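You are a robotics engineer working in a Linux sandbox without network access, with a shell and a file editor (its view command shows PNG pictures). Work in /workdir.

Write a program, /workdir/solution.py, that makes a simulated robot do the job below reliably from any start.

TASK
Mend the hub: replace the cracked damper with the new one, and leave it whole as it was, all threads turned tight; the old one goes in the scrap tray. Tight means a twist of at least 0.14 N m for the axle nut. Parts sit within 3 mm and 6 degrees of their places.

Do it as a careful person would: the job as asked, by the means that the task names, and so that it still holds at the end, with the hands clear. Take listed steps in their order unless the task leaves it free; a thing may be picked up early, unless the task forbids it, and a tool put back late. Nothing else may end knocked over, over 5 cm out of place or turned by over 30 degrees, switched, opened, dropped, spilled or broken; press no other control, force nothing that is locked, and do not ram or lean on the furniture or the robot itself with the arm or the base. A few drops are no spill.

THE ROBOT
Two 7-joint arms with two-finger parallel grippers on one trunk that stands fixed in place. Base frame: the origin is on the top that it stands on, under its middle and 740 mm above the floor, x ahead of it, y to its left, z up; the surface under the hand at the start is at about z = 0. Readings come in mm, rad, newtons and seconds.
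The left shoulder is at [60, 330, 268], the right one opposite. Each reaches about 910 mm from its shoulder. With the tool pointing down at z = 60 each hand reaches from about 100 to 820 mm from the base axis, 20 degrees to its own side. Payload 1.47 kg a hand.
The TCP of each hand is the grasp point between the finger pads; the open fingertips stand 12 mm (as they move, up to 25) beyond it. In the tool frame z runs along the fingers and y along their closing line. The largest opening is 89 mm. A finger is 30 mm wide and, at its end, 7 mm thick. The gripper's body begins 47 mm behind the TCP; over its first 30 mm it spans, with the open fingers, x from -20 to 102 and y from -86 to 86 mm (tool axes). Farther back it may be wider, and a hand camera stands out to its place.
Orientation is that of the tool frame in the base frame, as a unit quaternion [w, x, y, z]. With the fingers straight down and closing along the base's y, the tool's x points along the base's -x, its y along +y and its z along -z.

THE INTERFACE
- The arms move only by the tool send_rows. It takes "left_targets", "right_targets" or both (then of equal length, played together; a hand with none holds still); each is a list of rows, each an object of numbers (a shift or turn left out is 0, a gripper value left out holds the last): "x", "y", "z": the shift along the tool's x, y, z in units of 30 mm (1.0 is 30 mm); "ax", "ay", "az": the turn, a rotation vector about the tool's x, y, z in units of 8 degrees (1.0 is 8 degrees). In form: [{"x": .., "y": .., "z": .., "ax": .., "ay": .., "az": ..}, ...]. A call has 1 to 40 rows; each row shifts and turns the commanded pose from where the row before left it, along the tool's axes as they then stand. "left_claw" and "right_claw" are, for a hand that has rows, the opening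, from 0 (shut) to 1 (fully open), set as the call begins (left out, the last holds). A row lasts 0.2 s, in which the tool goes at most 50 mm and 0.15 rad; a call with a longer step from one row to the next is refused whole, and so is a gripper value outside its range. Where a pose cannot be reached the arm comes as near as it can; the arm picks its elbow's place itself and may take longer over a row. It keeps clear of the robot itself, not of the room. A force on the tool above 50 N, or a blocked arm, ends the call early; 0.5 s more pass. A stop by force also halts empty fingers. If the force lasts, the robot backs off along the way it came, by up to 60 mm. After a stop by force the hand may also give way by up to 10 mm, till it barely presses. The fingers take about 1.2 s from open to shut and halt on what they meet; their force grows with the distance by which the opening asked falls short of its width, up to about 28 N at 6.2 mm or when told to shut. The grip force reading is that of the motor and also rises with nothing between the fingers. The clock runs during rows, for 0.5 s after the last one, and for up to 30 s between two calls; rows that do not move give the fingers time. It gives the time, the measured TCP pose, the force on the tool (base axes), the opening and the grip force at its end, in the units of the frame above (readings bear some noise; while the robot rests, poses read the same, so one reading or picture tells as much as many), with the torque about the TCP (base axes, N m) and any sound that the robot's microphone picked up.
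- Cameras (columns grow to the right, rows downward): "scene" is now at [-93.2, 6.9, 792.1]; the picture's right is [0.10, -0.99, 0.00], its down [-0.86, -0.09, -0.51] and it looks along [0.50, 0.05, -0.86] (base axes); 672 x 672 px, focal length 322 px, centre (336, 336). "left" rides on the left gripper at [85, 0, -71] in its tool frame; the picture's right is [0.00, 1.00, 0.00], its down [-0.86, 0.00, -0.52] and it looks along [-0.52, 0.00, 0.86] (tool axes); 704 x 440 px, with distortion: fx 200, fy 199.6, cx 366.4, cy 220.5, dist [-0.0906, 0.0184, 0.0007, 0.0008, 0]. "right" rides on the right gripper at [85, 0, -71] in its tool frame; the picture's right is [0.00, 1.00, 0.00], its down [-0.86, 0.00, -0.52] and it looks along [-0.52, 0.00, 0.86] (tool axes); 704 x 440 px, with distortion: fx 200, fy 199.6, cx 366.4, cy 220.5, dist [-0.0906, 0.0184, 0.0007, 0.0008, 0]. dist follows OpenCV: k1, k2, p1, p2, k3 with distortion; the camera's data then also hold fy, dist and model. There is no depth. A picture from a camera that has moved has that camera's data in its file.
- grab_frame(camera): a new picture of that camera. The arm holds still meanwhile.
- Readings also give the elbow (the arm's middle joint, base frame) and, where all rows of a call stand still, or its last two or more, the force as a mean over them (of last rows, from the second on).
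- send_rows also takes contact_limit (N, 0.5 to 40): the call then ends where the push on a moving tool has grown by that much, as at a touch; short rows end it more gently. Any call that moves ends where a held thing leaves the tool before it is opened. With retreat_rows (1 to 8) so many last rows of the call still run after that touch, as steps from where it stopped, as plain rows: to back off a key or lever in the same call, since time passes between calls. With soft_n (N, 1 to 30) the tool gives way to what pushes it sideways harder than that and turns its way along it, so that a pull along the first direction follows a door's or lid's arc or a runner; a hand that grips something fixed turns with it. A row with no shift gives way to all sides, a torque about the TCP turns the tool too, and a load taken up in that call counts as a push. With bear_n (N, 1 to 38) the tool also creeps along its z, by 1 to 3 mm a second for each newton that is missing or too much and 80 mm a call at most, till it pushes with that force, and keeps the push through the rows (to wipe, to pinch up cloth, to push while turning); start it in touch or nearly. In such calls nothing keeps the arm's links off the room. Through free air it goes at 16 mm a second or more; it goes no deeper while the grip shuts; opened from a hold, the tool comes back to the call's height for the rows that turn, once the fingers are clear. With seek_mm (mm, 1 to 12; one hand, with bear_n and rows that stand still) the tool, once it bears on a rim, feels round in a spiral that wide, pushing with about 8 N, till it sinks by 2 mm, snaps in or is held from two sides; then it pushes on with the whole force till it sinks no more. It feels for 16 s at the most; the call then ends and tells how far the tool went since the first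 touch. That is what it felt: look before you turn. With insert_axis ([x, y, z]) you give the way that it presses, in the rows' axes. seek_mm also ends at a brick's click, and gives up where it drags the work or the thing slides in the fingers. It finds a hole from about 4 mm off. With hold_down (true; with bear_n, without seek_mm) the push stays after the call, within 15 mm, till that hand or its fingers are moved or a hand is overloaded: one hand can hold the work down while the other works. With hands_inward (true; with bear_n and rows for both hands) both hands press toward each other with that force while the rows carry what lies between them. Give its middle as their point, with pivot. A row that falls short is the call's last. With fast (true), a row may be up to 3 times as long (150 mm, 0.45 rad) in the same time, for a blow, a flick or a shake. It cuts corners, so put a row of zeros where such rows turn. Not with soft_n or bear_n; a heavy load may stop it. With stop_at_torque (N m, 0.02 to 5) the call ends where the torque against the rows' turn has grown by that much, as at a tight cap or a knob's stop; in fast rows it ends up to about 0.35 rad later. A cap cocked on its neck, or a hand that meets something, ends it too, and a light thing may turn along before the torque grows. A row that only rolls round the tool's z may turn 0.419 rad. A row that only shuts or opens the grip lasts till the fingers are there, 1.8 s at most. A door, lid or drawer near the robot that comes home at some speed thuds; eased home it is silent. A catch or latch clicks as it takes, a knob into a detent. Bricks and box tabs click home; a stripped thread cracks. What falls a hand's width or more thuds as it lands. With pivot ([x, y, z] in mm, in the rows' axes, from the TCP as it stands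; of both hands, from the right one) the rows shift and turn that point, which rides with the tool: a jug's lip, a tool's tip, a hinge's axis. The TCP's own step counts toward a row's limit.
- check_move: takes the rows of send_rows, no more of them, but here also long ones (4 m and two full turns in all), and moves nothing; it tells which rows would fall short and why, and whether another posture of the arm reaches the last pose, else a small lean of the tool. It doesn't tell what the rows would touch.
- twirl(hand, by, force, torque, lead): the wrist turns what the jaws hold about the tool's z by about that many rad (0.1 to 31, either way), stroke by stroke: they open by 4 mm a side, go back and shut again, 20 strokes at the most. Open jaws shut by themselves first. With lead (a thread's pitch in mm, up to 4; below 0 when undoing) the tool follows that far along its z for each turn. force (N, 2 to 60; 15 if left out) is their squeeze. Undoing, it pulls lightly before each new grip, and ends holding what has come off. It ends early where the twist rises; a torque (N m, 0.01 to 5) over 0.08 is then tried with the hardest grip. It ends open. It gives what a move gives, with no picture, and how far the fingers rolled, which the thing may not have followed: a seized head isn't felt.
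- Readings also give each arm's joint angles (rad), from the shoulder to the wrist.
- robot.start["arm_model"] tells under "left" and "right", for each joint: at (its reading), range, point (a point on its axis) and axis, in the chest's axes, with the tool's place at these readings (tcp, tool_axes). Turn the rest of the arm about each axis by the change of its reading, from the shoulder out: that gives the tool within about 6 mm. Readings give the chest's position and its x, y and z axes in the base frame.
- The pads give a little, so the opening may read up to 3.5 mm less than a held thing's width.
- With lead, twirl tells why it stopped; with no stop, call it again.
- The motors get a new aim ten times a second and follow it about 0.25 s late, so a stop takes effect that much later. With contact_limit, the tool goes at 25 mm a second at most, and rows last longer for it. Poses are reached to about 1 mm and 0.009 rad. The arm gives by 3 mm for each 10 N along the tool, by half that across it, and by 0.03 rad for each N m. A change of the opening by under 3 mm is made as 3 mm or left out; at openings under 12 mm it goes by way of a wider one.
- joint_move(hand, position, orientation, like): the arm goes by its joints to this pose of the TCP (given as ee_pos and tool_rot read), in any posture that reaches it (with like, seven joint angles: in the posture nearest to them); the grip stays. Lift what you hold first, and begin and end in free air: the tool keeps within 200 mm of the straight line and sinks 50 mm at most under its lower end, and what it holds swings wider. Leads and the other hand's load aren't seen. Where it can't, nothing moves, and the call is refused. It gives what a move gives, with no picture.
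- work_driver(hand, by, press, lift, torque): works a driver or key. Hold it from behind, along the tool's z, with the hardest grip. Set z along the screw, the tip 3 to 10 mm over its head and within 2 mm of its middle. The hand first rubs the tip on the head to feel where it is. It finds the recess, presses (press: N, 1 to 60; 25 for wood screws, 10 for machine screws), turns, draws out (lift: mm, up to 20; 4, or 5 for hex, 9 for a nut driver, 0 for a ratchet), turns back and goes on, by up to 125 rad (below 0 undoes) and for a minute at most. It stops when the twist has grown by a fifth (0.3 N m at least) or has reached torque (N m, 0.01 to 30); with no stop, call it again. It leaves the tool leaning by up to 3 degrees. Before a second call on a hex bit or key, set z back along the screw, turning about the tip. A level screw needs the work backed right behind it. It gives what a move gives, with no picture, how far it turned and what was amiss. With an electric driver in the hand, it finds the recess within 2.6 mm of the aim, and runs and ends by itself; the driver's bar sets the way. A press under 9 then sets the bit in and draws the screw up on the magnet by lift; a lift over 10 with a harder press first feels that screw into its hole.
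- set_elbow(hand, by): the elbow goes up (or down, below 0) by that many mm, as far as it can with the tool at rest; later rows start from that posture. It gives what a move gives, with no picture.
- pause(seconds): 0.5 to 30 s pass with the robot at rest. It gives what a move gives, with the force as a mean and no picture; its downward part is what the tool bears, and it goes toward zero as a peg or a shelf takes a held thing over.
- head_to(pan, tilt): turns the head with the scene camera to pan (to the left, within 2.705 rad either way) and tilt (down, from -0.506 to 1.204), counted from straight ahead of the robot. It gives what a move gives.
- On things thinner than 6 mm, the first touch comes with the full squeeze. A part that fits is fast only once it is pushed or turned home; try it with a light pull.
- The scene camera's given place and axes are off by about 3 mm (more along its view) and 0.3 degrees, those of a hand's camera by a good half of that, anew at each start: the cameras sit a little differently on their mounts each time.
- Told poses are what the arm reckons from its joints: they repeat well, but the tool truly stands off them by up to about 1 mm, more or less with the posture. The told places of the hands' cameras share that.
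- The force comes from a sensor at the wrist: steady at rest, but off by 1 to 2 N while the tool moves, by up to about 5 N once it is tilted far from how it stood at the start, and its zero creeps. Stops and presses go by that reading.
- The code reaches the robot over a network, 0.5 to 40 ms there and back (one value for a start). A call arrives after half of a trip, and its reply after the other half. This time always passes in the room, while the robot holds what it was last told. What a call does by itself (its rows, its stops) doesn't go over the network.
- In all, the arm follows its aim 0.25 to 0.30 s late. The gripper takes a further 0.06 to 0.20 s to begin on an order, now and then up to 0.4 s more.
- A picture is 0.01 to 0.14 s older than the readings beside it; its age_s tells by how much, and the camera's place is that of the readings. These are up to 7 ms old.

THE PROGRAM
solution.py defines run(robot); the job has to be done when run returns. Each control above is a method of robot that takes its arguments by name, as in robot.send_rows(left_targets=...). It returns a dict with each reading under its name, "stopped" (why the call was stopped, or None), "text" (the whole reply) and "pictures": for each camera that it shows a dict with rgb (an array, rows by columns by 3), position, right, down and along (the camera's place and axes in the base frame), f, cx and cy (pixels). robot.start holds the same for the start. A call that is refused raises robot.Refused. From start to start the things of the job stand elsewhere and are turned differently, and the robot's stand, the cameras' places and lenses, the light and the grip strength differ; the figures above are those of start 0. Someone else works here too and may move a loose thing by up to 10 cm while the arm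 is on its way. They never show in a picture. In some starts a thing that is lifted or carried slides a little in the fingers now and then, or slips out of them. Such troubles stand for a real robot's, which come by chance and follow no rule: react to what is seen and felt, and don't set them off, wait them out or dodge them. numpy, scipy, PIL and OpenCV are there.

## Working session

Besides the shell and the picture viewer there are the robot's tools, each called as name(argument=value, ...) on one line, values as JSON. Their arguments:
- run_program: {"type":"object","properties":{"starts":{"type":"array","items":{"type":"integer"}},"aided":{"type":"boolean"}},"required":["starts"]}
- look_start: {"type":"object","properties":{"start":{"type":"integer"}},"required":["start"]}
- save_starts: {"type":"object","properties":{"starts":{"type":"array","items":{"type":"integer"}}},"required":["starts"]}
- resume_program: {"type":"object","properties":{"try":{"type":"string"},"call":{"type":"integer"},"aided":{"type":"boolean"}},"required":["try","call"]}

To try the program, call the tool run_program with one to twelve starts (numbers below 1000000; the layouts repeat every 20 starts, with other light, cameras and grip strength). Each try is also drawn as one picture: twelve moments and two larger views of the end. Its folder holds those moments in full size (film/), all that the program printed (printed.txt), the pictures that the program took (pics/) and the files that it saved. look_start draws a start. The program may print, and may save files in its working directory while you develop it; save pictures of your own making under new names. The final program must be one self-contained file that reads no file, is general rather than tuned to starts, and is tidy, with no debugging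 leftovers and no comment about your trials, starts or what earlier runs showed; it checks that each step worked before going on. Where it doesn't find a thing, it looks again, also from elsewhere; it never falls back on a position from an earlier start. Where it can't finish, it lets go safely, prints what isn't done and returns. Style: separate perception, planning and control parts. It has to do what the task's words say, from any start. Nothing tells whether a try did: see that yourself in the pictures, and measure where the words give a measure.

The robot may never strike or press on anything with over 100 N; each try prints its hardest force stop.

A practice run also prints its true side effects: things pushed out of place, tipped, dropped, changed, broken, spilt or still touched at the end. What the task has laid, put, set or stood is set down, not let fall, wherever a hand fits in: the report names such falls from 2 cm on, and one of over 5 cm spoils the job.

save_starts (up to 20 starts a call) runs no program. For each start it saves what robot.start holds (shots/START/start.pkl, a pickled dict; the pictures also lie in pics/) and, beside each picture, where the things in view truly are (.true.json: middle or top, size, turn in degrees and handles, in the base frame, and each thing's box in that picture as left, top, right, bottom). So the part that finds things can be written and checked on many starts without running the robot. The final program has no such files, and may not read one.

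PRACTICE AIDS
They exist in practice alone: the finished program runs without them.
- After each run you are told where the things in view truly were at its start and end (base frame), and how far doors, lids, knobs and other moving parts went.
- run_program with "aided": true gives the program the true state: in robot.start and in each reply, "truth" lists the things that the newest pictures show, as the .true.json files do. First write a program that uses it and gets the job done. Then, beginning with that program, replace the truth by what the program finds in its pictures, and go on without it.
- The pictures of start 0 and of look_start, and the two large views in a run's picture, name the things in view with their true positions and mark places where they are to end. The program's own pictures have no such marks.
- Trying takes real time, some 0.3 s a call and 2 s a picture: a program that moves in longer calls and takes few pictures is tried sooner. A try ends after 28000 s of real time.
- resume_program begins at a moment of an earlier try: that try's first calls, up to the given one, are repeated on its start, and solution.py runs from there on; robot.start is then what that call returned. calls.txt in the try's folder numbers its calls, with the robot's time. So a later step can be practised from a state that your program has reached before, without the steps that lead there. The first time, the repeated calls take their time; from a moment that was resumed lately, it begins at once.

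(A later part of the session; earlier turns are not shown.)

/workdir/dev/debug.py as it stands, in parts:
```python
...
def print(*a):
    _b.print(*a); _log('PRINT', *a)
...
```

run_program(starts=[0,1,2,3,4,5,6,7,8,9,10,11], aided=true)

```text
start 0: the program ran to its end; ended at 377 s after 118 calls; force stops 0; side effects: none; picture: runs/013_start0/film.png
truly, at the start (base frame, mm): damper middle [343.0, 78.0, 24.0], turned -132.0 degrees; sprocket carrier middle [284.0, -105.0, 119.0], turned -90.0 degrees; axle collar middle [284.0, -105.0, 156.0], turned -90.0 degrees; axle washer middle [284.0, -105.0, 166.0], turned -90.0 degrees; axle nut middle [284.0, -105.0, 174.0], turned -90.0 degrees; scrap tray top [372.0, 225.0, 16.0], turned -90.0 degrees; scrap tray middle [372.0, 225.0, 26.0], turned -90.0 degrees; wheel hub middle [284.0, -105.0, 98.0], turned -90.0 degrees; hub board middle [352.0, -105.0, 10.0], turned -90.0 degrees; blue work t-shirt middle [318.0, 443.0, 43.0], its own corners (two of the hem, then the upper outer ends) [[434.0, 409.0, 2.0], [364.0, 551.0, 2.0], [314.0, 521.0, 9.0], [343.0, 401.0, 1.0]], the middle of its top edge [251.0, 547.0, 5.0], 12% lying open
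truly, at the end (base frame, mm): damper middle [281.0, 98.0, 24.0], turned -140.0 degrees; damper middle [312.0, -133.0, 100.0], turned -45.0 degrees; damper middle [312.0, -77.0, 100.0], turned 45.0 degrees; damper middle [256.0, -77.0, 100.0], turned 135.0 degrees; sprocket carrier middle [411.0, -345.0, 40.0], turned -90.0 degrees; axle collar middle [359.0, -253.0, 21.0], turned -90.0 degrees; axle washer middle [333.0, -434.0, 20.0], turned -120.0 degrees; axle nut middle [424.0, -205.0, 19.0], turned -150.0 degrees; cracked damper middle [373.0, 229.0, 28.0], turned -90.0 degrees; scrap tray top [372.0, 225.0, 16.0], turned -90.0 degrees; blue work t-shirt middle [318.0, 443.0, 43.0], its own corners (two of the hem, then the upper outer ends) [[434.0, 409.0, 2.0], [364.0, 551.0, 2.0], [314.0, 521.0, 9.0], [343.0, 401.0, 1.0]], the middle of its top edge [251.0, 547.0, 5.0], 12% lying open; scrap tray middle [372.0, 225.0, 26.0], turned -90.0 degrees; hub leaflet middle [642.0, -336.0, 133.0], turned -91.0 degrees; wheel hub middle [284.0, -105.0, 98.0], turned -90.0 degrees; yellow bullet plug middle [224.0, 666.0, 6.0], turned -180.0 degrees; hub board middle [352.0, -105.0, 10.0], turned -90.0 degrees
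Trying again: the fingers met something on the way down to the new damper.
Stopped: no recovery. Not done: fit the new damper; refit the sprocket carrier; refit the collar; refit the washer; refit the nut; tighten the nut.

start 1: the program ran to its end; ended at 570 s after 271 calls; force stops 0; side effects: hub washer is still touched; picture: runs/013_start1/film.png
truly, at the start (base frame, mm): damper middle [152.0, -55.0, 24.0], turned -8.0 degrees; sprocket carrier middle [234.0, -205.0, 119.0], turned -90.0 degrees; axle collar middle [234.0, -205.0, 156.0], turned -90.0 degrees; axle washer middle [234.0, -205.0, 166.0], turned -90.0 degrees; axle nut middle [234.0, -205.0, 174.0], turned -90.0 degrees; scrap tray top [322.0, 125.0, 16.0], turned -90.0 degrees; scrap tray middle [322.0, 125.0, 26.0], turned -90.0 degrees; hub leaflet middle [585.0, -516.0, 133.0], turned -89.0 degrees; wheel hub middle [234.0, -205.0, 98.0], turned -90.0 degrees; hub board middle [302.0, -205.0, 10.0], turned -90.0 degrees
truly, at the end (base frame, mm): damper middle [205.0, -233.0, 100.0], turned -135.0 degrees; damper middle [262.0, -234.0, 100.0], turned -45.0 degrees; damper middle [262.0, -177.0, 100.0], turned 45.0 degrees; damper middle [205.0, -177.0, 100.0], turned 135.0 degrees; sprocket carrier middle [233.0, -205.0, 119.0], turned -90.0 degrees; axle collar middle [234.0, -206.0, 156.0], turned -82.0 degrees; axle washer middle [319.0, -401.0, 314.0], turned -68.0 degrees; axle nut middle [375.0, -305.0, 19.0], turned -150.0 degrees; cracked damper middle [323.0, 121.0, 28.0], turned 89.0 degrees; scrap tray top [322.0, 125.0, 16.0], turned -90.0 degrees; wheel hub middle [234.0, -205.0, 98.0], turned -90.0 degrees; hub leaflet middle [585.0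, -516.0, 133.0], turned -89.0 degrees; hub board middle [302.0, -205.0, 10.0], turned -90.0 degrees; scrap tray middle [322.0, 125.0, 26.0], turned -90.0 degrees
Trying again: the washer does not go into its place.
Stopped: no recovery. Not done: refit the washer; refit the nut; tighten the nut.

start 2: the program ran to its end; ended at 359 s after 107 calls; force stops 0; side effects: none; picture: runs/013_start2/film.png
truly, at the start (base frame, mm): damper middle [241.0, -15.0, 24.0], turned -30.0 degrees; sprocket carrier middle [284.0, -205.0, 119.0], turned -90.0 degrees; axle collar middle [284.0, -205.0, 156.0], turned -90.0 degrees; axle washer middle [284.0, -205.0, 166.0], turned -90.0 degrees; axle nut middle [284.0, -205.0, 174.0], turned -90.0 degrees; scrap tray top [372.0, 125.0, 16.0], turned -90.0 degrees; wheel hub middle [284.0, -205.0, 98.0], turned -90.0 degrees; scrap tray middle [372.0, 125.0, 26.0], turned -90.0 degrees; hub board middle [352.0, -205.0, 10.0], turned -90.0 degrees
truly, at the end (base frame, mm): damper middle [241.0, -15.0, 24.0], turned -30.0 degrees; damper middle [312.0, -234.0, 100.0], turned -45.0 degrees; damper middle [312.0, -177.0, 100.0], turned 45.0 degrees; damper middle [255.0, -177.0, 100.0], turned 135.0 degrees; sprocket carrier middle [416.0, -441.0, 40.0], turned -90.0 degrees; axle collar middle [360.0, -354.0, 21.0], turned -90.0 degrees; axle washer middle [334.0, -535.0, 20.0], turned -120.0 degrees; axle nut middle [424.0, -305.0, 19.0], turned -150.0 degrees; cracked damper middle [346.0, 49.0, 24.0], turned -121.0 degrees; scrap tray top [372.0, 125.0, 16.0], turned -90.0 degrees; blue work t-shirt middle [318.0, 343.0, 43.0], its own corners (two of the hem, then the upper outer ends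) [[435.0, 309.0, 2.0], [365.0, 450.0, 2.0], [314.0, 421.0, 9.0], [343.0, 301.0, 1.0]], the middle of its top edge [251.0, 447.0, 5.0], 12% lying open; wheel hub middle [284.0, -205.0, 98.0], turned -90.0 degrees; yellow bullet plug middle [224.0, 566.0, 6.0], turned 180.0 degrees; hub board middle [352.0, -205.0, 10.0], turned -90.0 degrees; hub leaflet middle [631.0, -403.0, 133.0], turned -93.0 degrees; red bullet plug middle [152.0, 566.0, 6.0], turned 180.0 degrees
Trying again: the cracked damper slipped out of the fingers.
Stopped: no recovery. Not done: put the cracked damper in the tray; fit the new damper; refit the sprocket carrier; refit the collar; refit the washer; refit the nut; tighten the nut.

start 3: the program ran to its end; ended at 677 s after 218 calls; force stops 0; side effects: none; picture: runs/013_start3/film.png
truly, at the start (base frame, mm): damper middle [267.0, -70.0, 24.0], turned -116.0 degrees; damper middle [206.0, -177.0, 100.0], turned 135.0 degrees; sprocket carrier middle [234.0, -205.0, 119.0], turned -90.0 degrees; axle collar middle [234.0, -205.0, 156.0], turned -90.0 degrees; axle washer middle [234.0, -205.0, 166.0], turned -90.0 degrees; axle nut middle [234.0, -205.0, 174.0], turned -90.0 degrees; scrap tray top [322.0, 125.0, 16.0], turned -90.0 degrees; scrap tray middle [322.0, 125.0, 26.0], turned -90.0 degrees; wheel hub middle [234.0, -205.0, 98.0], turned -90.0 degrees; hub board middle [302.0, -205.0, 10.0], turned -90.0 degrees
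truly, at the end (base frame, mm): damper middle [206.0, -233.0, 100.0], turned -136.0 degrees; damper middle [263.0, -233.0, 100.0], turned -44.0 degrees; damper middle [263.0, -177.0, 100.0], turned 45.0 degrees; damper middle [206.0, -177.0, 100.0], turned 135.0 degrees; sprocket carrier middle [235.0, -205.0, 119.0], turned -90.0 degrees; axle collar middle [235.0, -205.0, 156.0], turned -82.0 degrees; axle washer middle [235.0, -204.0, 166.0], turned -90.0 degrees; axle nut middle [235.0, -205.0, 174.0], turned 155.0 degrees; cracked damper middle [323.0, 121.0, 28.0], turned 90.0 degrees; scrap tray top [322.0, 125.0, 16.0], turned -90.0 degrees; blue work t-shirt middle [268.0, 343.0, 43.0], its own corners (two of the hem, then the upper outer ends) [[385.0, 309.0, 2.0], [314.0, 451.0, 2.0], [264.0, 421.0, 9.0], [293.0, 301.0, 1.0]], the middle of its top edge [201.0, 447.0, 5.0], 12% lying open; wheel hub middle [235.0, -205.0, 98.0], turned -90.0 degrees; hub leaflet middle [580.0, -457.0, 133.0], turned -88.0 degrees; hub board middle [302.0, -205.0, 10.0], turned -90.0 degrees; scrap tray middle [322.0, 125.0, 26.0], turned -90.0 degrees

start 4: the program ran to its end; ended at 645 s after 197 calls; force stops 0; side effects: none; picture: runs/013_start4/film.png
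truly, at the start (base frame, mm): damper middle [169.0, -70.0, 24.0], turned 136.0 degrees; damper middle [206.0, -177.0, 100.0], turned 135.0 degrees; sprocket carrier middle [234.0, -205.0, 119.0], turned -90.0 degrees; axle collar middle [234.0, -205.0, 156.0], turned -90.0 degrees; axle washer middle [234.0, -205.0, 166.0], turned -90.0 degrees; axle nut middle [234.0, -205.0, 174.0], turned -90.0 degrees; scrap tray top [322.0, 125.0, 16.0], turned -90.0 degrees; wheel hub middle [234.0, -205.0, 98.0], turned -90.0 degrees; hub leaflet middle [577.0, -513.0, 133.0], turned -91.0 degrees; scrap tray middle [322.0, 125.0, 26.0], turned -90.0 degrees; hub board middle [302.0, -205.0, 10.0], turned -90.0 degrees
truly, at the end (base frame, mm): damper middle [206.0, -233.0, 100.0], turned -135.0 degrees; damper middle [262.0, -233.0, 100.0], turned -45.0 degrees; damper middle [262.0, -177.0, 100.0], turned 45.0 degrees; damper middle [206.0, -177.0, 100.0], turned 135.0 degrees; sprocket carrier middle [234.0, -205.0, 119.0], turned -90.0 degrees; axle collar middle [235.0, -205.0, 156.0], turned -84.0 degrees; axle washer middle [235.0, -205.0, 166.0], turned -90.0 degrees; axle nut middle [234.0, -205.0, 174.0], turned 157.0 degrees; cracked damper middle [322.0, 121.0, 28.0], turned 90.0 degrees; scrap tray top [322.0, 125.0, 16.0], turned -90.0 degrees; blue work t-shirt middle [268.0, 343.0, 43.0], its own corners (two of the hem, then the upper outer ends) [[385.0, 309.0, 2.0], [314.0, 451.0, 2.0], [264.0, 421.0, 9.0], [293.0, 301.0, 1.0]], the middle of its top edge [201.0, 447.0, 5.0], 12% lying open; wheel hub middle [234.0, -205.0, 98.0], turned -90.0 degrees; hub leaflet middle [577.0, -513.0, 133.0], turned -91.0 degrees; hub board middle [302.0, -205.0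, 10.0], turned -90.0 degrees; scrap tray middle [322.0, 125.0, 26.0], turned -90.0 degrees

start 5: the program ran to its end; ended at 632 s after 188 calls; force stops 0; side effects: none; picture: runs/013_start5/film.png
truly, at the start (base frame, mm): damper middle [267.0, -24.0, 24.0], turned -61.0 degrees; damper middle [256.0, -127.0, 100.0], turned 135.0 degrees; sprocket carrier middle [284.0, -155.0, 119.0], turned -90.0 degrees; axle collar middle [284.0, -155.0, 156.0], turned -90.0 degrees; axle washer middle [284.0, -155.0, 166.0], turned -90.0 degrees; axle nut middle [284.0, -155.0, 174.0], turned -90.0 degrees; scrap tray top [372.0, 175.0, 16.0], turned -90.0 degrees; wheel hub middle [284.0, -155.0, 98.0], turned -90.0 degrees; scrap tray middle [372.0, 175.0, 26.0], turned -90.0 degrees; hub board middle [352.0, -155.0, 10.0], turned -90.0 degrees; hub leaflet middle [631.0, -504.0, 133.0], turned -90.0 degrees
truly, at the end (base frame, mm): damper middle [256.0, -127.0, 100.0], turned 135.0 degrees; sprocket carrier middle [284.0, -155.0, 119.0], turned -90.0 degrees; axle collar middle [285.0, -155.0, 156.0], turned -83.0 degrees; axle washer middle [285.0, -154.0, 166.0], turned -90.0 degrees; axle nut middle [284.0, -155.0, 174.0], turned 156.0 degrees; cracked damper middle [372.0, 180.0, 28.0], turned -90.0 degrees; scrap tray top [372.0, 175.0, 16.0], turned -90.0 degrees; blue work t-shirt middle [318.0, 393.0, 43.0], its own corners (two of the hem, then the upper outer ends) [[434.0, 359.0, 2.0], [364.0, 501.0, 2.0], [314.0, 471.0, 9.0], [343.0, 351.0, 1.0]], the middle of its top edge [251.0, 497.0, 5.0], 12% lying open; wheel hub middle [284.0, -155.0, 98.0], turned -90.0 degrees; scrap tray middle [372.0, 175.0, 26.0], turned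 -90.0 degrees; hub leaflet middle [631.0, -504.0, 133.0], turned -90.0 degrees; hub board middle [352.0, -155.0, 10.0], turned -90.0 degrees

start 6: the program ran to its end; ended at 683 s after 221 calls; force stops 0; side effects: none; picture: runs/013_start6/film.png
truly, at the start (base frame, mm): damper middle [205.0, 71.0, 24.0], turned 16.0 degrees; sprocket carrier middle [234.0, -105.0, 119.0], turned -90.0 degrees; axle collar middle [234.0, -105.0, 156.0], turned -90.0 degrees; axle washer middle [234.0, -105.0, 166.0], turned -90.0 degrees; axle nut middle [234.0, -105.0, 174.0], turned -90.0 degrees; scrap tray top [322.0, 225.0, 16.0], turned -90.0 degrees; scrap tray middle [322.0, 225.0, 26.0], turned -90.0 degrees; wheel hub middle [234.0, -105.0, 98.0], turned -90.0 degrees; hub board middle [302.0, -105.0, 10.0], turned -90.0 degrees
truly, at the end (base frame, mm): damper middle [205.0, -134.0, 100.0], turned -135.0 degrees; damper middle [262.0, -134.0, 100.0], turned -45.0 degrees; damper middle [262.0, -77.0, 100.0], turned 45.0 degrees; damper middle [206.0, -77.0, 100.0], turned 135.0 degrees; sprocket carrier middle [234.0, -105.0, 119.0], turned -91.0 degrees; axle collar middle [235.0, -105.0, 156.0], turned -98.0 degrees; axle washer middle [234.0, -106.0, 166.0], turned -90.0 degrees; axle nut middle [234.0, -105.0, 174.0], turned 68.0 degrees; cracked damper middle [322.0, 229.0, 28.0], turned -90.0 degrees; scrap tray top [322.0, 225.0, 16.0], turned -90.0 degrees; blue work t-shirt middle [268.0, 443.0, 43.0], its own corners (two of the hem, then the upper outer ends) [[385.0, 409.0, 2.0], [315.0, 550.0, 2.0], [264.0, 521.0, 9.0], [293.0, 401.0, 1.0]], the middle of its top edge [201.0, 547.0, 5.0], 12% lying open; hub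 leaflet middle [580.0, -439.0, 133.0], turned -89.0 degrees; scrap tray middle [322.0, 225.0, 26.0], turned -90.0 degrees; wheel hub middle [234.0, -105.0, 98.0], turned -90.0 degrees; hub board middle [302.0, -105.0, 10.0], turned -90.0 degrees

start 7: the program ran to its end; ended at 395 s after 133 calls; force stops 0; side effects: none; picture: runs/013_start7/film.png
truly, at the start (base frame, mm): damper middle [266.0, 50.0, 24.0], turned 126.0 degrees; sprocket carrier middle [234.0, -155.0, 119.0], turned -90.0 degrees; axle collar middle [234.0, -155.0, 156.0], turned -90.0 degrees; axle washer middle [234.0, -155.0, 166.0], turned -90.0 degrees; axle nut middle [234.0, -155.0, 174.0], turned -90.0 degrees; scrap tray top [322.0, 175.0, 16.0], turned -90.0 degrees; scrap tray middle [322.0, 175.0, 26.0], turned -90.0 degrees; wheel hub middle [234.0, -155.0, 98.0], turned -90.0 degrees; hub board middle [302.0, -155.0, 10.0], turned -90.0 degrees
truly, at the end (base frame, mm): damper middle [206.0, -182.0, 100.0], turned -135.0 degrees; damper middle [262.0, -183.0, 100.0], turned -45.0 degrees; damper middle [262.0, -127.0, 100.0], turned 45.0 degrees; damper middle [206.0, -127.0, 100.0], turned 135.0 degrees; sprocket carrier middle [349.0, -442.0, 40.0], turned -82.0 degrees; axle collar middle [309.0, -303.0, 21.0], turned -89.0 degrees; axle washer middle [284.0, -484.0, 20.0], turned -120.0 degrees; axle nut middle [374.0, -254.0, 19.0], turned 150.0 degrees; cracked damper middle [325.0, 180.0, 28.0], turned -89.0 degrees; scrap tray top [322.0, 175.0, 16.0], turned -90.0 degrees; blue work t-shirt middle [268.0, 393.0, 43.0], its own corners (two of the hem, then the upper outer ends) [[384.0, 359.0, 2.0], [314.0, 501.0, 2.0], [264.0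, 471.0, 9.0], [293.0, 351.0, 1.0]], the middle of its top edge [201.0, 497.0, 5.0], 12% lying open; hub leaflet middle [570.0, -457.0, 133.0], turned -91.0 degrees; wheel hub middle [234.0, -155.0, 98.0], turned -90.0 degrees; scrap tray middle [322.0, 175.0, 26.0], turned -90.0 degrees; hub board middle [302.0, -155.0, 10.0], turned -90.0 degrees
Trying again: the fingers did not close well on the sprocket carrier.
Stopped: no recovery. Not done: refit the sprocket carrier; refit the collar; refit the washer; refit the nut; tighten the nut.

start 8: the program ran to its end; ended at 634 s after 197 calls; force stops 0; side effects: none; picture: runs/013_start8/film.png
truly, at the start (base frame, mm): damper middle [321.0, 88.0, 24.0], turned 70.0 degrees; sprocket carrier middle [234.0, -105.0, 119.0], turned -90.0 degrees; axle collar middle [234.0, -105.0, 156.0], turned -90.0 degrees; axle washer middle [234.0, -105.0, 166.0], turned -90.0 degrees; axle nut middle [234.0, -105.0, 174.0], turned -90.0 degrees; scrap tray top [322.0, 225.0, 16.0], turned -90.0 degrees; wheel hub middle [234.0, -105.0, 98.0], turned -90.0 degrees; hub leaflet middle [578.0, -419.0, 133.0], turned -94.0 degrees; hub board middle [302.0, -105.0, 10.0], turned -90.0 degrees; scrap tray middle [322.0, 225.0, 26.0], turned -90.0 degrees
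truly, at the end (base frame, mm): damper middle [205.0, -133.0, 100.0], turned -135.0 degrees; damper middle [262.0, -133.0, 100.0], turned -45.0 degrees; damper middle [262.0, -77.0, 100.0], turned 45.0 degrees; damper middle [206.0, -77.0, 100.0], turned 135.0 degrees; sprocket carrier middle [235.0, -105.0, 119.0], turned -90.0 degrees; axle collar middle [234.0, -105.0, 156.0], turned -98.0 degrees; axle washer middle [235.0, -106.0, 166.0], turned -120.0 degrees; axle nut middle [234.0, -105.0, 174.0], turned 98.0 degrees; cracked damper middle [323.0, 229.0, 28.0], turned -90.0 degrees; scrap tray top [322.0, 225.0, 16.0], turned -90.0 degrees; blue work t-shirt middle [268.0, 443.0, 43.0], its own corners (two of the hem, then the upper outer ends) [[384.0, 409.0, 2.0], [314.0, 551.0, 2.0], [264.0, 521.0, 9.0], [293.0, 401.0, 1.0]], the middle of its top edge [201.0, 547.0, 5.0], 12% lying open; hub leaflet middle [578.0, -419.0, 133.0], turned -94.0 degrees; scrap tray middle [322.0, 225.0, 26.0], turned -90.0 degrees; wheel hub middle [234.0, -105.0, 98.0], turned -90.0 degrees; hub board middle [302.0, -105.0, 10.0], turned -90.0 degrees

start 9: the program ran to its end; ended at 651 s after 207 calls; force stops 0; side effects: none; picture: runs/013_start9/film.png
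truly, at the start (base frame, mm): damper middle [221.0, 16.0, 24.0], turned -79.0 degrees; sprocket carrier middle [234.0, -155.0, 119.0], turned -90.0 degrees; axle collar middle [234.0, -155.0, 156.0], turned -90.0 degrees; axle washer middle [234.0, -155.0, 166.0], turned -90.0 degrees; axle nut middle [234.0, -155.0, 174.0], turned -90.0 degrees; scrap tray top [322.0, 175.0, 16.0], turned -90.0 degrees; wheel hub middle [234.0, -155.0, 98.0], turned -90.0 degrees; hub leaflet middle [589.0, -402.0, 133.0], turned -89.0 degrees; hub board middle [302.0, -155.0, 10.0], turned -90.0 degrees; scrap tray middle [322.0, 175.0, 26.0], turned -90.0 degrees
truly, at the end (base frame, mm): damper middle [206.0, -183.0, 100.0], turned -134.0 degrees; sprocket carrier middle [235.0, -154.0, 119.0], turned -90.0 degrees; axle collar middle [235.0, -154.0, 156.0], turned -84.0 degrees; axle washer middle [235.0, -155.0, 166.0], turned -90.0 degrees; axle nut middle [234.0, -155.0, 174.0], turned 156.0 degrees; cracked damper middle [322.0, 180.0, 28.0], turned -90.0 degrees; scrap tray top [322.0, 175.0, 16.0], turned -90.0 degrees; blue work t-shirt middle [268.0, 393.0, 43.0], its own corners (two of the hem, then the upper outer ends) [[384.0, 359.0, 2.0], [314.0, 501.0, 2.0], [264.0, 471.0, 9.0], [293.0, 351.0, 1.0]], the middle of its top edge [201.0, 497.0, 5.0], 12% lying open; hub leaflet middle [589.0, -402.0, 133.0], turned -89.0 degrees; wheel hub middle [234.0, -155.0, 98.0], turned -90.0 degrees; scrap tray middle [322.0, 175.0, 26.0], turned -90.0 degrees; hub board middle [302.0, -155.0, 10.0], turned -90.0 degrees

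start 10: the program crashed; ended at 318 s after 83 calls; force stops 0; side effects: none; picture: runs/013_start10/film.png
truly, at the start (base frame, mm): damper middle [275.0, 111.0, 24.0], turned -131.0 degrees; damper middle [262.0, -27.0, 100.0], turned 45.0 degrees; damper middle [206.0, -27.0, 100.0], turned 135.0 degrees; sprocket carrier middle [234.0, -55.0, 119.0], turned -90.0 degrees; axle collar middle [234.0, -55.0, 156.0], turned -90.0 degrees; axle washer middle [234.0, -55.0, 166.0], turned -90.0 degrees; axle nut middle [234.0, -55.0, 174.0], turned -90.0 degrees; cracked damper middle [206.0, -83.0, 100.0], turned -135.0 degrees; scrap tray top [322.0, 275.0, 16.0], turned -90.0 degrees; wheel hub middle [234.0, -55.0, 98.0], turned -90.0 degrees; hub board middle [302.0, -55.0, 10.0], turned -90.0 degrees; scrap tray middle [322.0, 275.0, 26.0], turned -90.0 degrees; hub leaflet middle [591.0, -361.0, 133.0], turned -90.0 degrees
truly, at the end (base frame, mm): damper middle [275.0, 111.0, 24.0], turned -131.0 degrees; damper middle [260.0, -85.0, 100.0], turned -45.0 degrees; damper middle [260.0, -29.0, 100.0], turned 45.0 degrees; damper middle [204.0, -28.0, 100.0], turned 134.0 degrees; sprocket carrier middle [232.0, -57.0, 119.0], turned -90.0 degrees; axle collar middle [309.0, -203.0, 21.0], turned -91.0 degrees; axle washer middle [286.0, -385.0, 20.0], turned -120.0 degrees; axle nut middle [374.0, -156.0, 19.0], turned -150.0 degrees; cracked damper middle [204.0, -85.0, 100.0], turned -135.0 degrees; scrap tray top [322.0, 275.0, 16.0], turned -90.0 degrees; blue work t-shirt middle [268.0, 493.0, 43.0], its own corners (two of the hem, then the upper outer ends) [[385.0, 459.0, 2.0], [315.0, 600.0, 2.0], [264.0, 571.0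, 9.0], [293.0, 451.0, 1.0]], the middle of its top edge [201.0, 597.0, 5.0], 12% lying open; scrap tray middle [322.0, 275.0, 26.0], turned -90.0 degrees; hub leaflet middle [591.0, -361.0, 133.0], turned -90.0 degrees; wheel hub middle [232.0, -56.0, 98.0], turned -90.0 degrees
Trying again: the right hand did not get to its goal: stopped in row 5 (right hand): the held thing left the tool; the commanded pose is now the measured one.
Stopped: the sprocket carrier slipped out of the fingers. Not done: take off the sprocket carrier; put the cracked damper in the tray; fit the new damper; refit the sprocket carrier; refit the collar; refit the washer; refit the nut; tighten the nut.
Traceback (most recent call last):
  File "solution.py", line 1157, in run
    try: _run0(robot)
         ~~~~~^^^^^^^
  File "solution.py", line 1089, in run
    job.withdraw()
    ~~~~~~~~~~~~^^
  File "solution.py", line 855, in withdraw
    self.travel(hand, hand.rest_pose)
    ~~~~~~~~~~~^^^^^^^^^^^^^^^^^^^^^^
  File "solution.py", line 851, in travel
    hand.move(*route(hand, goal, points, obstacles), pace=32.0 if hand.load else 45.0, opening=opening)
    ~~~~~~~~~^^^^^^^^^^^^^^^^^^^^^^^^^^^^^^^^^^^^^^^^^^^^^^^^^^^^^^^^^^^^^^^^^^^^^^^^^^^^^^^^^^^^^^^^^^
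  File "solution.py", line 795, in move
    raise Mishap(f"the {self.side} hand did not get to its goal: {stopped or 'out of reach'}")
<run_path>.Mishap: the right hand did not get to its goal: stopped in row 8 (right hand): the arm was blocked (forearm on something outside); the commanded pose is now the measured one

start 11: the program ran to its end; ended at 762 s after 309 calls; force stops 0; side effects: none; picture: runs/013_start11/film.png
truly, at the start (base frame, mm): damper middle [340.0, 15.0, 24.0], turned -80.0 degrees; sprocket carrier middle [284.0, -155.0, 119.0], turned -90.0 degrees; axle collar middle [284.0, -155.0, 156.0], turned -90.0 degrees; axle washer middle [284.0, -155.0, 166.0], turned -90.0 degrees; axle nut middle [284.0, -155.0, 174.0], turned -90.0 degrees; scrap tray top [372.0, 175.0, 16.0], turned -90.0 degrees; wheel hub middle [284.0, -155.0, 98.0], turned -90.0 degrees; hub board middle [352.0, -155.0, 10.0], turned -90.0 degrees; scrap tray middle [372.0, 175.0, 26.0], turned -90.0 degrees; hub leaflet middle [639.0, -450.0, 133.0], turned -90.0 degrees
truly, at the end (base frame, mm): damper middle [255.0, -184.0, 100.0], turned -135.0 degrees; sprocket carrier middle [284.0, -156.0, 119.0], turned -90.0 degrees; axle collar middle [284.0, -156.0, 156.0], turned -84.0 degrees; axle washer middle [283.0, -155.0, 166.0], turned -103.0 degrees; axle nut middle [284.0, -155.0, 174.0], turned 155.0 degrees; cracked damper middle [374.0, 181.0, 28.0], turned -89.0 degrees; scrap tray top [372.0, 175.0, 16.0], turned -90.0 degrees; blue work t-shirt middle [318.0, 393.0, 43.0], its own corners (two of the hem, then the upper outer ends) [[434.0, 359.0, 2.0], [364.0, 501.0, 2.0], [314.0, 471.0, 9.0], [343.0, 351.0, 1.0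]], the middle of its top edge [251.0, 497.0, 5.0], 12% lying open; wheel hub middle [284.0, -155.0, 98.0], turned -90.0 degrees; scrap tray middle [372.0, 175.0, 26.0], turned -90.0 degrees; hub leaflet middle [639.0, -450.0, 133.0], turned -90.0 degrees; yellow bullet plug middle [224.0, 616.0, 6.0], turned -180.0 degrees; hub board middle [352.0, -155.0, 10.0], turned -90.0 degrees; green bullet plug middle [260.0, 646.0, 6.0], turned -180.0 degrees; red bullet plug middle [152.0, 616.0, 6.0], turned -180.0 degrees
```

```bash
cd /workdir; for s in 0 7 10 2; do echo "--- $s"; n=$(grep -n PRINT runs/013_start$s/log.txt | head -1 | cut -d: -f1); sed -n "$((n-11)),$((n+6))p" runs/013_start$s/log.txt | cut -c1-230; done
```

```text
--- 0
[356] look 30 left (373.4,217.0,95.7 h-90.0 t0.9)
[356] find cracked damper near (374.1,229.6,15.9 h-90.0 t0.0) 14.0 -> (374.0,228.6,15.9 h-90.1 t0.0) m 0.65 tint [0.31 0.27] TRUE 373,229,16 h-90 t0
[356] ===== fit the new damper
[356] plan (344.8,76.3,12.1 h-131.8 t0.0) ('right', '(335.5,65.8,46.4 h48.2 t0.0)', '(246.0,-143.9,122.3 h44.9 t0.0)', 1.98)
[359]    . send_ l 9  (320.1,400.9,330.0 h-44.6 t0.4) F [-0.3, 0.0, 0.0] Tz 0.03 w 80.8 j7 -0.7 elb [-99, 417, 504]  
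[363]    . send_ r 16 {'right_claw': 0.9101123595505618} (334.1,67.2,90.0 h48.3 t0.2) F [0.4, -0.8, 0.1] Tz 0.01 w 81.1 j7 0.1 elb [112, -220, 540]  
[363] look 31 right (334.7,66.0,90.0 h48.3 t0.2)
[363] find new damper near (344.8,76.3,12.1 h-131.8 t0.0) 14.0 -> (340.1,78.3,12.2 h-132.2 t0.0) m 0.49 tint [0.13 0.07] TRUE 333,81,12 h-133 t0
[364]    . send_ r 1  (329.3,68.6,82.5 h47.8 t0.1) F [0.3, -1.3, 0.0] Tz 0.0 w 81.1 j7 0.1 elb [112, -216, 538]  
[367]    . send_ r 8 {'contact_limit': 6} (329.5,69.4,51.2 h47.8 t0.1) F [0.2, -2.2, 1.9] Tz 0.05 w 81.1 j7 0.0 elb [120, -199, 529] STOP stopped in row 8 (right hand): the force on the tool changed by as much as was asked; the  
[368]    . send_ r 1  (329.7,68.0,91.0 h47.8 t0.1) F [0.3, -1.1, 0.3] Tz 0.01 w 81.1 j7 0.1 elb [112, -222, 541]  
[368] PRINT Trying again: the fingers met something on the way down to the new damper.
[370]    . pause r 0 {'seconds': 2} (329.8,68.2,90.9 h47.8 t0.1) F [0.6, -1.1, 0.2] Tz 0.01 w 81.1 j7 0.1 elb [112, -222, 540]  
[370] look 32 right (330.4,67.0,90.9 h47.8 t0.1)
[370] after mishap TRUE 281,98,12 h-140 t0
[372]    . send_ r 5  (329.4,68.7,279.1 h47.8 t0.1) F [0.6, -1.0, 0.1] Tz 0.0 w 81.1 j7 0.1 elb [90, -284, 560]  
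[372] look 33 right (330.0,67.5,279.1 h47.8 t0.1)
[372] after mishap TRUE 312,-77,88 h45 t0
--- 7
[373] ===== refit the sprocket carrier
[373] plan (366.9,-389.6,12.0 h-0.1 t0.0) ('right', '(366.9,-389.6,76.8 h89.9 t0.0)', '(234.4,-154.1,156.8 h89.9 t0.0)', 0.26)
[378]    . send_ l 17  (319.2,400.2,330.4 h-45.0 t0.3) F [-0.4, -0.1, -0.1] Tz 0.0 w 80.3 j7 -0.5 elb [-88, 470, 485]  
[380]    . send_ r 6 {'right_claw': 0.7191011235955056} (366.7,-390.1,120.8 h90.2 t0.3) F [0.0, -0.2, 0.3] Tz 0.01 w 64.0 j7 -0.8 elb [14, -620, 316]  
[380] look 34 right (367.1,-389.1,120.8 h90.2 t0.3)
[380] find sprocket carrier near (366.9,-389.6,12.0 h-0.1 t0.0) 14.0 -> (366.3,-391.9,12.1 h-0.2 t0.0) m 0.71 tint [0.04 0.03] TRUE 365,-395,12 h-90 t0
[381]    . send_ r 1  (365.7,-392.5,113.3 h90.0 t0.3) F [-0.2, 0.0, 0.3] Tz 0.0 w 64.0 j7 -0.8 elb [10, -620, 314]  
[384]    . send_ r 8 {'contact_limit': 6} (365.8,-392.7,77.1 h89.9 t0.2) F [-0.2, -0.1, 0.2] Tz 0.0 w 64.0 j7 -0.8 elb [8, -621, 304]  
[385]    . send_ r 1 {'right_claw': 0.0} (365.5,-392.5,77.0 h89.9 t0.2) F [-0.2, 0.0, 0.0] Tz -0.01 w 0.0 j7 -0.8 elb [7, -621, 304]  
[387]    . send_ r 1 {'right_claw': 0.7191011235955056} (365.5,-392.5,76.9 h89.9 t0.2) F [-0.3, 0.1, 0.2] Tz -0.01 w 64.0 j7 -0.8 elb [7, -621, 304]  
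[388]    . send_ r 1  (366.2,-391.9,122.2 h89.8 t0.3) F [-0.1, -0.4, 0.0] Tz -0.01 w 64.0 j7 -0.8 elb [11, -620, 316]  
[388] PRINT Trying again: the fingers did not close well on the sprocket carrier.
[390]    . pause r 0 {'seconds': 2} (365.5,-392.6,122.2 h89.9 t0.2) F [-0.2, 0.0, 0.2] Tz -0.01 w 64.0 j7 -0.8 elb [11, -620, 316]  
[390] look 35 right (365.9,-391.6,122.2 h89.9 t0.2)
[390] after mishap TRUE 349,-442,12 h-82 t0
[392]    . send_ r 4  (365.4,-392.1,280.0 h89.9 t0.1) F [-0.2, -0.1, 0.1] Tz -0.01 w 64.0 j7 -0.8 elb [35, -606, 378]  
[392] look 36 right (365.8,-391.1,280.0 h89.9 t0.1)
[392] after mishap TRUE 349,-442,12 h-82 t0
--- 10
[301] look 21 right (310.1,-202.9,87.3 h59.7 t0.1)
[301] find collar near (307.8,-204.2,12.0 h-0.2 t0.0) 14.0 -> (309.8,-202.5,12.0 h0.6 t0.0) m 0.59 tint [0.05 0.07] TRUE 309,-203,12 h-91 t0
[301] ===== take off the sprocket carrier
[301] plan (234.2,-55.0,92.0 h-0.2 t0.0) ('right', '(234.2,-55.0,156.8 h89.8 t0.0)', '(365.9,-291.0,76.8 h89.8 t0.0)', 0.25)
[304]    . send_ r 11 {'right_claw': 0.7191011235955056} (233.8,-55.3,201.6 h90.0 t0.1) F [-0.3, -0.1, 0.3] Tz 0.01 w 64.0 j7 -0.2 elb [121, -456, 531]  
[304] look 22 right (234.1,-55.6,201.6 h90.0 t0.1)
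[304] confirm sprocket carrier near (234.2,-55.0,92.0 h-0.2 t0.0) -> (234.1,-55.0,92.0 h-0.2 t0.0) m 0.66 tint [0.04 0.05] TRUE 234,-55,92 h-90 t0
[305]    . send_ r 1  (233.9,-54.8,193.4 h90.0 t0.3) F [-0.2, -0.2, 0.4] Tz 0.0 w 64.0 j7 -0.2 elb [121, -453, 532]  
[307]    . send_ r 8 {'contact_limit': 6} (233.8,-54.3,156.9 h90.0 t0.1) F [-0.2, -0.1, 0.2] Tz 0.01 w 64.0 j7 -0.2 elb [122, -438, 538]  
[309]    . send_ r 1 {'right_claw': 0.0} (234.0,-54.2,157.1 h90.0 t0.1) F [-0.2, 0.0, 0.4] Tz 0.01 w 47.2 j7 -0.2 elb [122, -438, 538]  
[310]    . send_ r 14  (234.0,-54.9,190.5 h89.8 t0.2) F [-0.2, 0.1, 0.4] Tz 0.01 w 32.7 j7 -0.2 elb [120, -453, 532] STOP stopped in row 5 (right hand): the held thing left the tool; the commanded pose is now the 
[310] PRINT Trying again: the right hand did not get to its goal: stopped in row 5 (right hand): the held thing left the tool; the commanded pose is now the measured one.
[313]    . pause r 0 {'seconds': 2} (234.0,-54.9,190.6 h89.8 t0.1) F [-0.1, 0.2, 0.2] Tz 0.03 w 11.6 j7 -0.2 elb [120, -453, 533]  
[313] look 23 right (234.3,-55.2,190.6 h89.8 t0.1)
[313] after mishap TRUE 233,-56,92 h-90 t0
[314]    . send_ r 2  (233.3,-55.5,279.4 h90.0 t0.2) F [-0.7, -0.1, 0.0] Tz 0.01 w 0.0 j7 -0.2 elb [119, -468, 525] STOP stopped in row 2 (right hand): the held thing left the tool; the commanded pose is now the 
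[314] PRINT Stopped: the sprocket carrier slipped out of the fingers. Not done: take off the sprocket carrier; put the cracked damper in the tray; fit the new damper; refit the sprocket carrier; refit the collar; refit the washer;
[318]    . send_ r 8  (315.4,-382.7,325.6 h47.2 t0.4) F [-0.3, -0.2, 0.2] Tz 0.0 w 0.0 j7 -0.2 elb [-27, -572, 418] STOP stopped in row 8 (right hand): the arm was blocked (forearm on something outside); the com ['the right forear
--- 2
[338]    . send_ l 4 {'left_claw': 1.0} (250.5,-126.0,225.4 h-67.6 t0.2) F [-0.1, -0.3, -0.3] Tz 0.0 w 88.8 j7 0.0 elb [91, 258, 555]  
[338] look 28 left (250.5,-126.0,224.7 h-67.6 t0.2)
[338] plan (255.9,-233.1,88.0 h-135.1 t0.0) ('left', '(246.0,-243.0,122.3 h-135.1 t0.0)', '(373.1,116.0,50.0 h-90.8 t0.0)', 2.21)
[341]    . send_ l 13 {'left_claw': 0.9101123595505618} (245.0,-242.6,168.1 h-135.4 t0.2) F [0.3, -0.1, 0.5] Tz 0.0 w 80.8 j7 -1.1 elb [131, 158, 500]  
[341] look 29 left (245.0,-242.6,167.4 h-135.4 t0.2)
[341] confirm cracked damper near (255.9,-233.1,88.0 h-135.1 t0.0) -> (255.9,-233.1,88.0 h-135.1 t0.0) m 0.53 tint [0.28 0.32] TRUE 256,-234,88 h-135 t0
[342]    . send_ l 1  (245.3,-242.8,159.6 h-135.4 t0.2) F [0.0, -0.1, 0.4] Tz -0.01 w 80.8 j7 -1.1 elb [132, 156, 498]  
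[344]    . send_ l 8 {'contact_limit': 6} (245.3,-243.0,123.0 h-135.4 t0.2) F [0.2, 0.0, 0.3] Tz 0.01 w 80.8 j7 -1.0 elb [137, 147, 490]  
[346]    . send_ l 1 {'left_claw': 0.0} (245.7,-243.4,124.1 h-135.0 t0.1) F [0.0, 0.6, 2.7] Tz 0.02 w 70.1 j7 -1.0 elb [136, 148, 491]  
[348]    . send_ l 5  (245.2,-242.3,159.8 h-135.0 t0.1) F [0.1, -0.5, 0.2] Tz 0.0 w 70.1 j7 -1.0 elb [133, 157, 499]  
[352]    . send_ l 22  (364.5,92.9,234.5 h-93.2 t0.1) F [-0.1, -0.3, 0.3] Tz 0.0 w 7.7 j7 -0.9 elb [42, 357, 564] STOP stopped in row 16 (left hand): the held thing left the tool; the commanded pose is now the ['heard: thud']
[352] PRINT Trying again: the cracked damper slipped out of the fingers.
[354]    . pause r 0 {'seconds': 2} (320.3,-400.2,330.0 h45.1 t0.5) F [-0.6, -0.6, -0.6] Tz 0.0 w 64.0 j7 -0.3 elb [-45, -552, 437]  
[354] look 30 left (364.5,92.7,233.8 h-93.3 t0.2)
[354] after mishap TRUE 346,49,12 h-121 t0
[355]    . send_ l 2  (364.5,93.1,281.0 h-93.3 t0.2) F [-0.1, -0.3, 0.1] Tz 0.0 w 0.0 j7 -0.9 elb [35, 362, 563]  
[355] look 31 left (364.5,93.1,280.3 h-93.3 t0.2)
[355] after mishap TRUE 346,49,12 h-121 t0
```

```bash
cd /workdir && grep -n "blocked" runs/013_start10/log.txt | cut -c150-420; grep -c blocked runs/013_start*/log.txt | tr '\n' ' '; python3 - <<'E'
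import cv2,glob
f=sorted(glob.glob('/workdir/runs/013_start10/film/*')); print(f)
E
```

```text
hand): the arm was blocked (forearm on something outside); the com ['the right forearm leant on something, up to 60 N', 'hardest press of base, trunk or arm so far: 59 N']
 commanded pose is now the measured one
runs/013_start0/log.txt:0 runs/013_start1/log.txt:0 runs/013_start10/log.txt:2 runs/013_start11/log.txt:0 runs/013_start2/log.txt:0 runs/013_start3/log.txt:0 runs/013_start4/log.txt:0 runs/013_start5/log.txt:0 runs/013_start6/log.txt:0 runs/013_start7/log.txt:0 runs/013_start8/log.txt:0 runs/013_start9/log.txt:0 ['/workdir/runs/013_start10/film/00_0s.png', '/workdir/runs/013_start10/film/01_15s.png', '/workdir/runs/013_start10/film/02_22s.png', '/workdir/runs/013_start10/film/03_36s.png', '/workdir/runs/013_start10/film/04_43s.png', '/workdir/runs/013_start10/film/05_55s.png', '/workdir/runs/013_start10/film/06_118s.png', '/workdir/runs/013_start10/film/07_229s.png', '/workdir/runs/013_start10/film/08_246s.png', '/workdir/runs/013_start10/film/09_274s.png', '/workdir/runs/013_start10/film/10_290s.png', '/workdir/runs/013_start10/film/11_318s.png']
```

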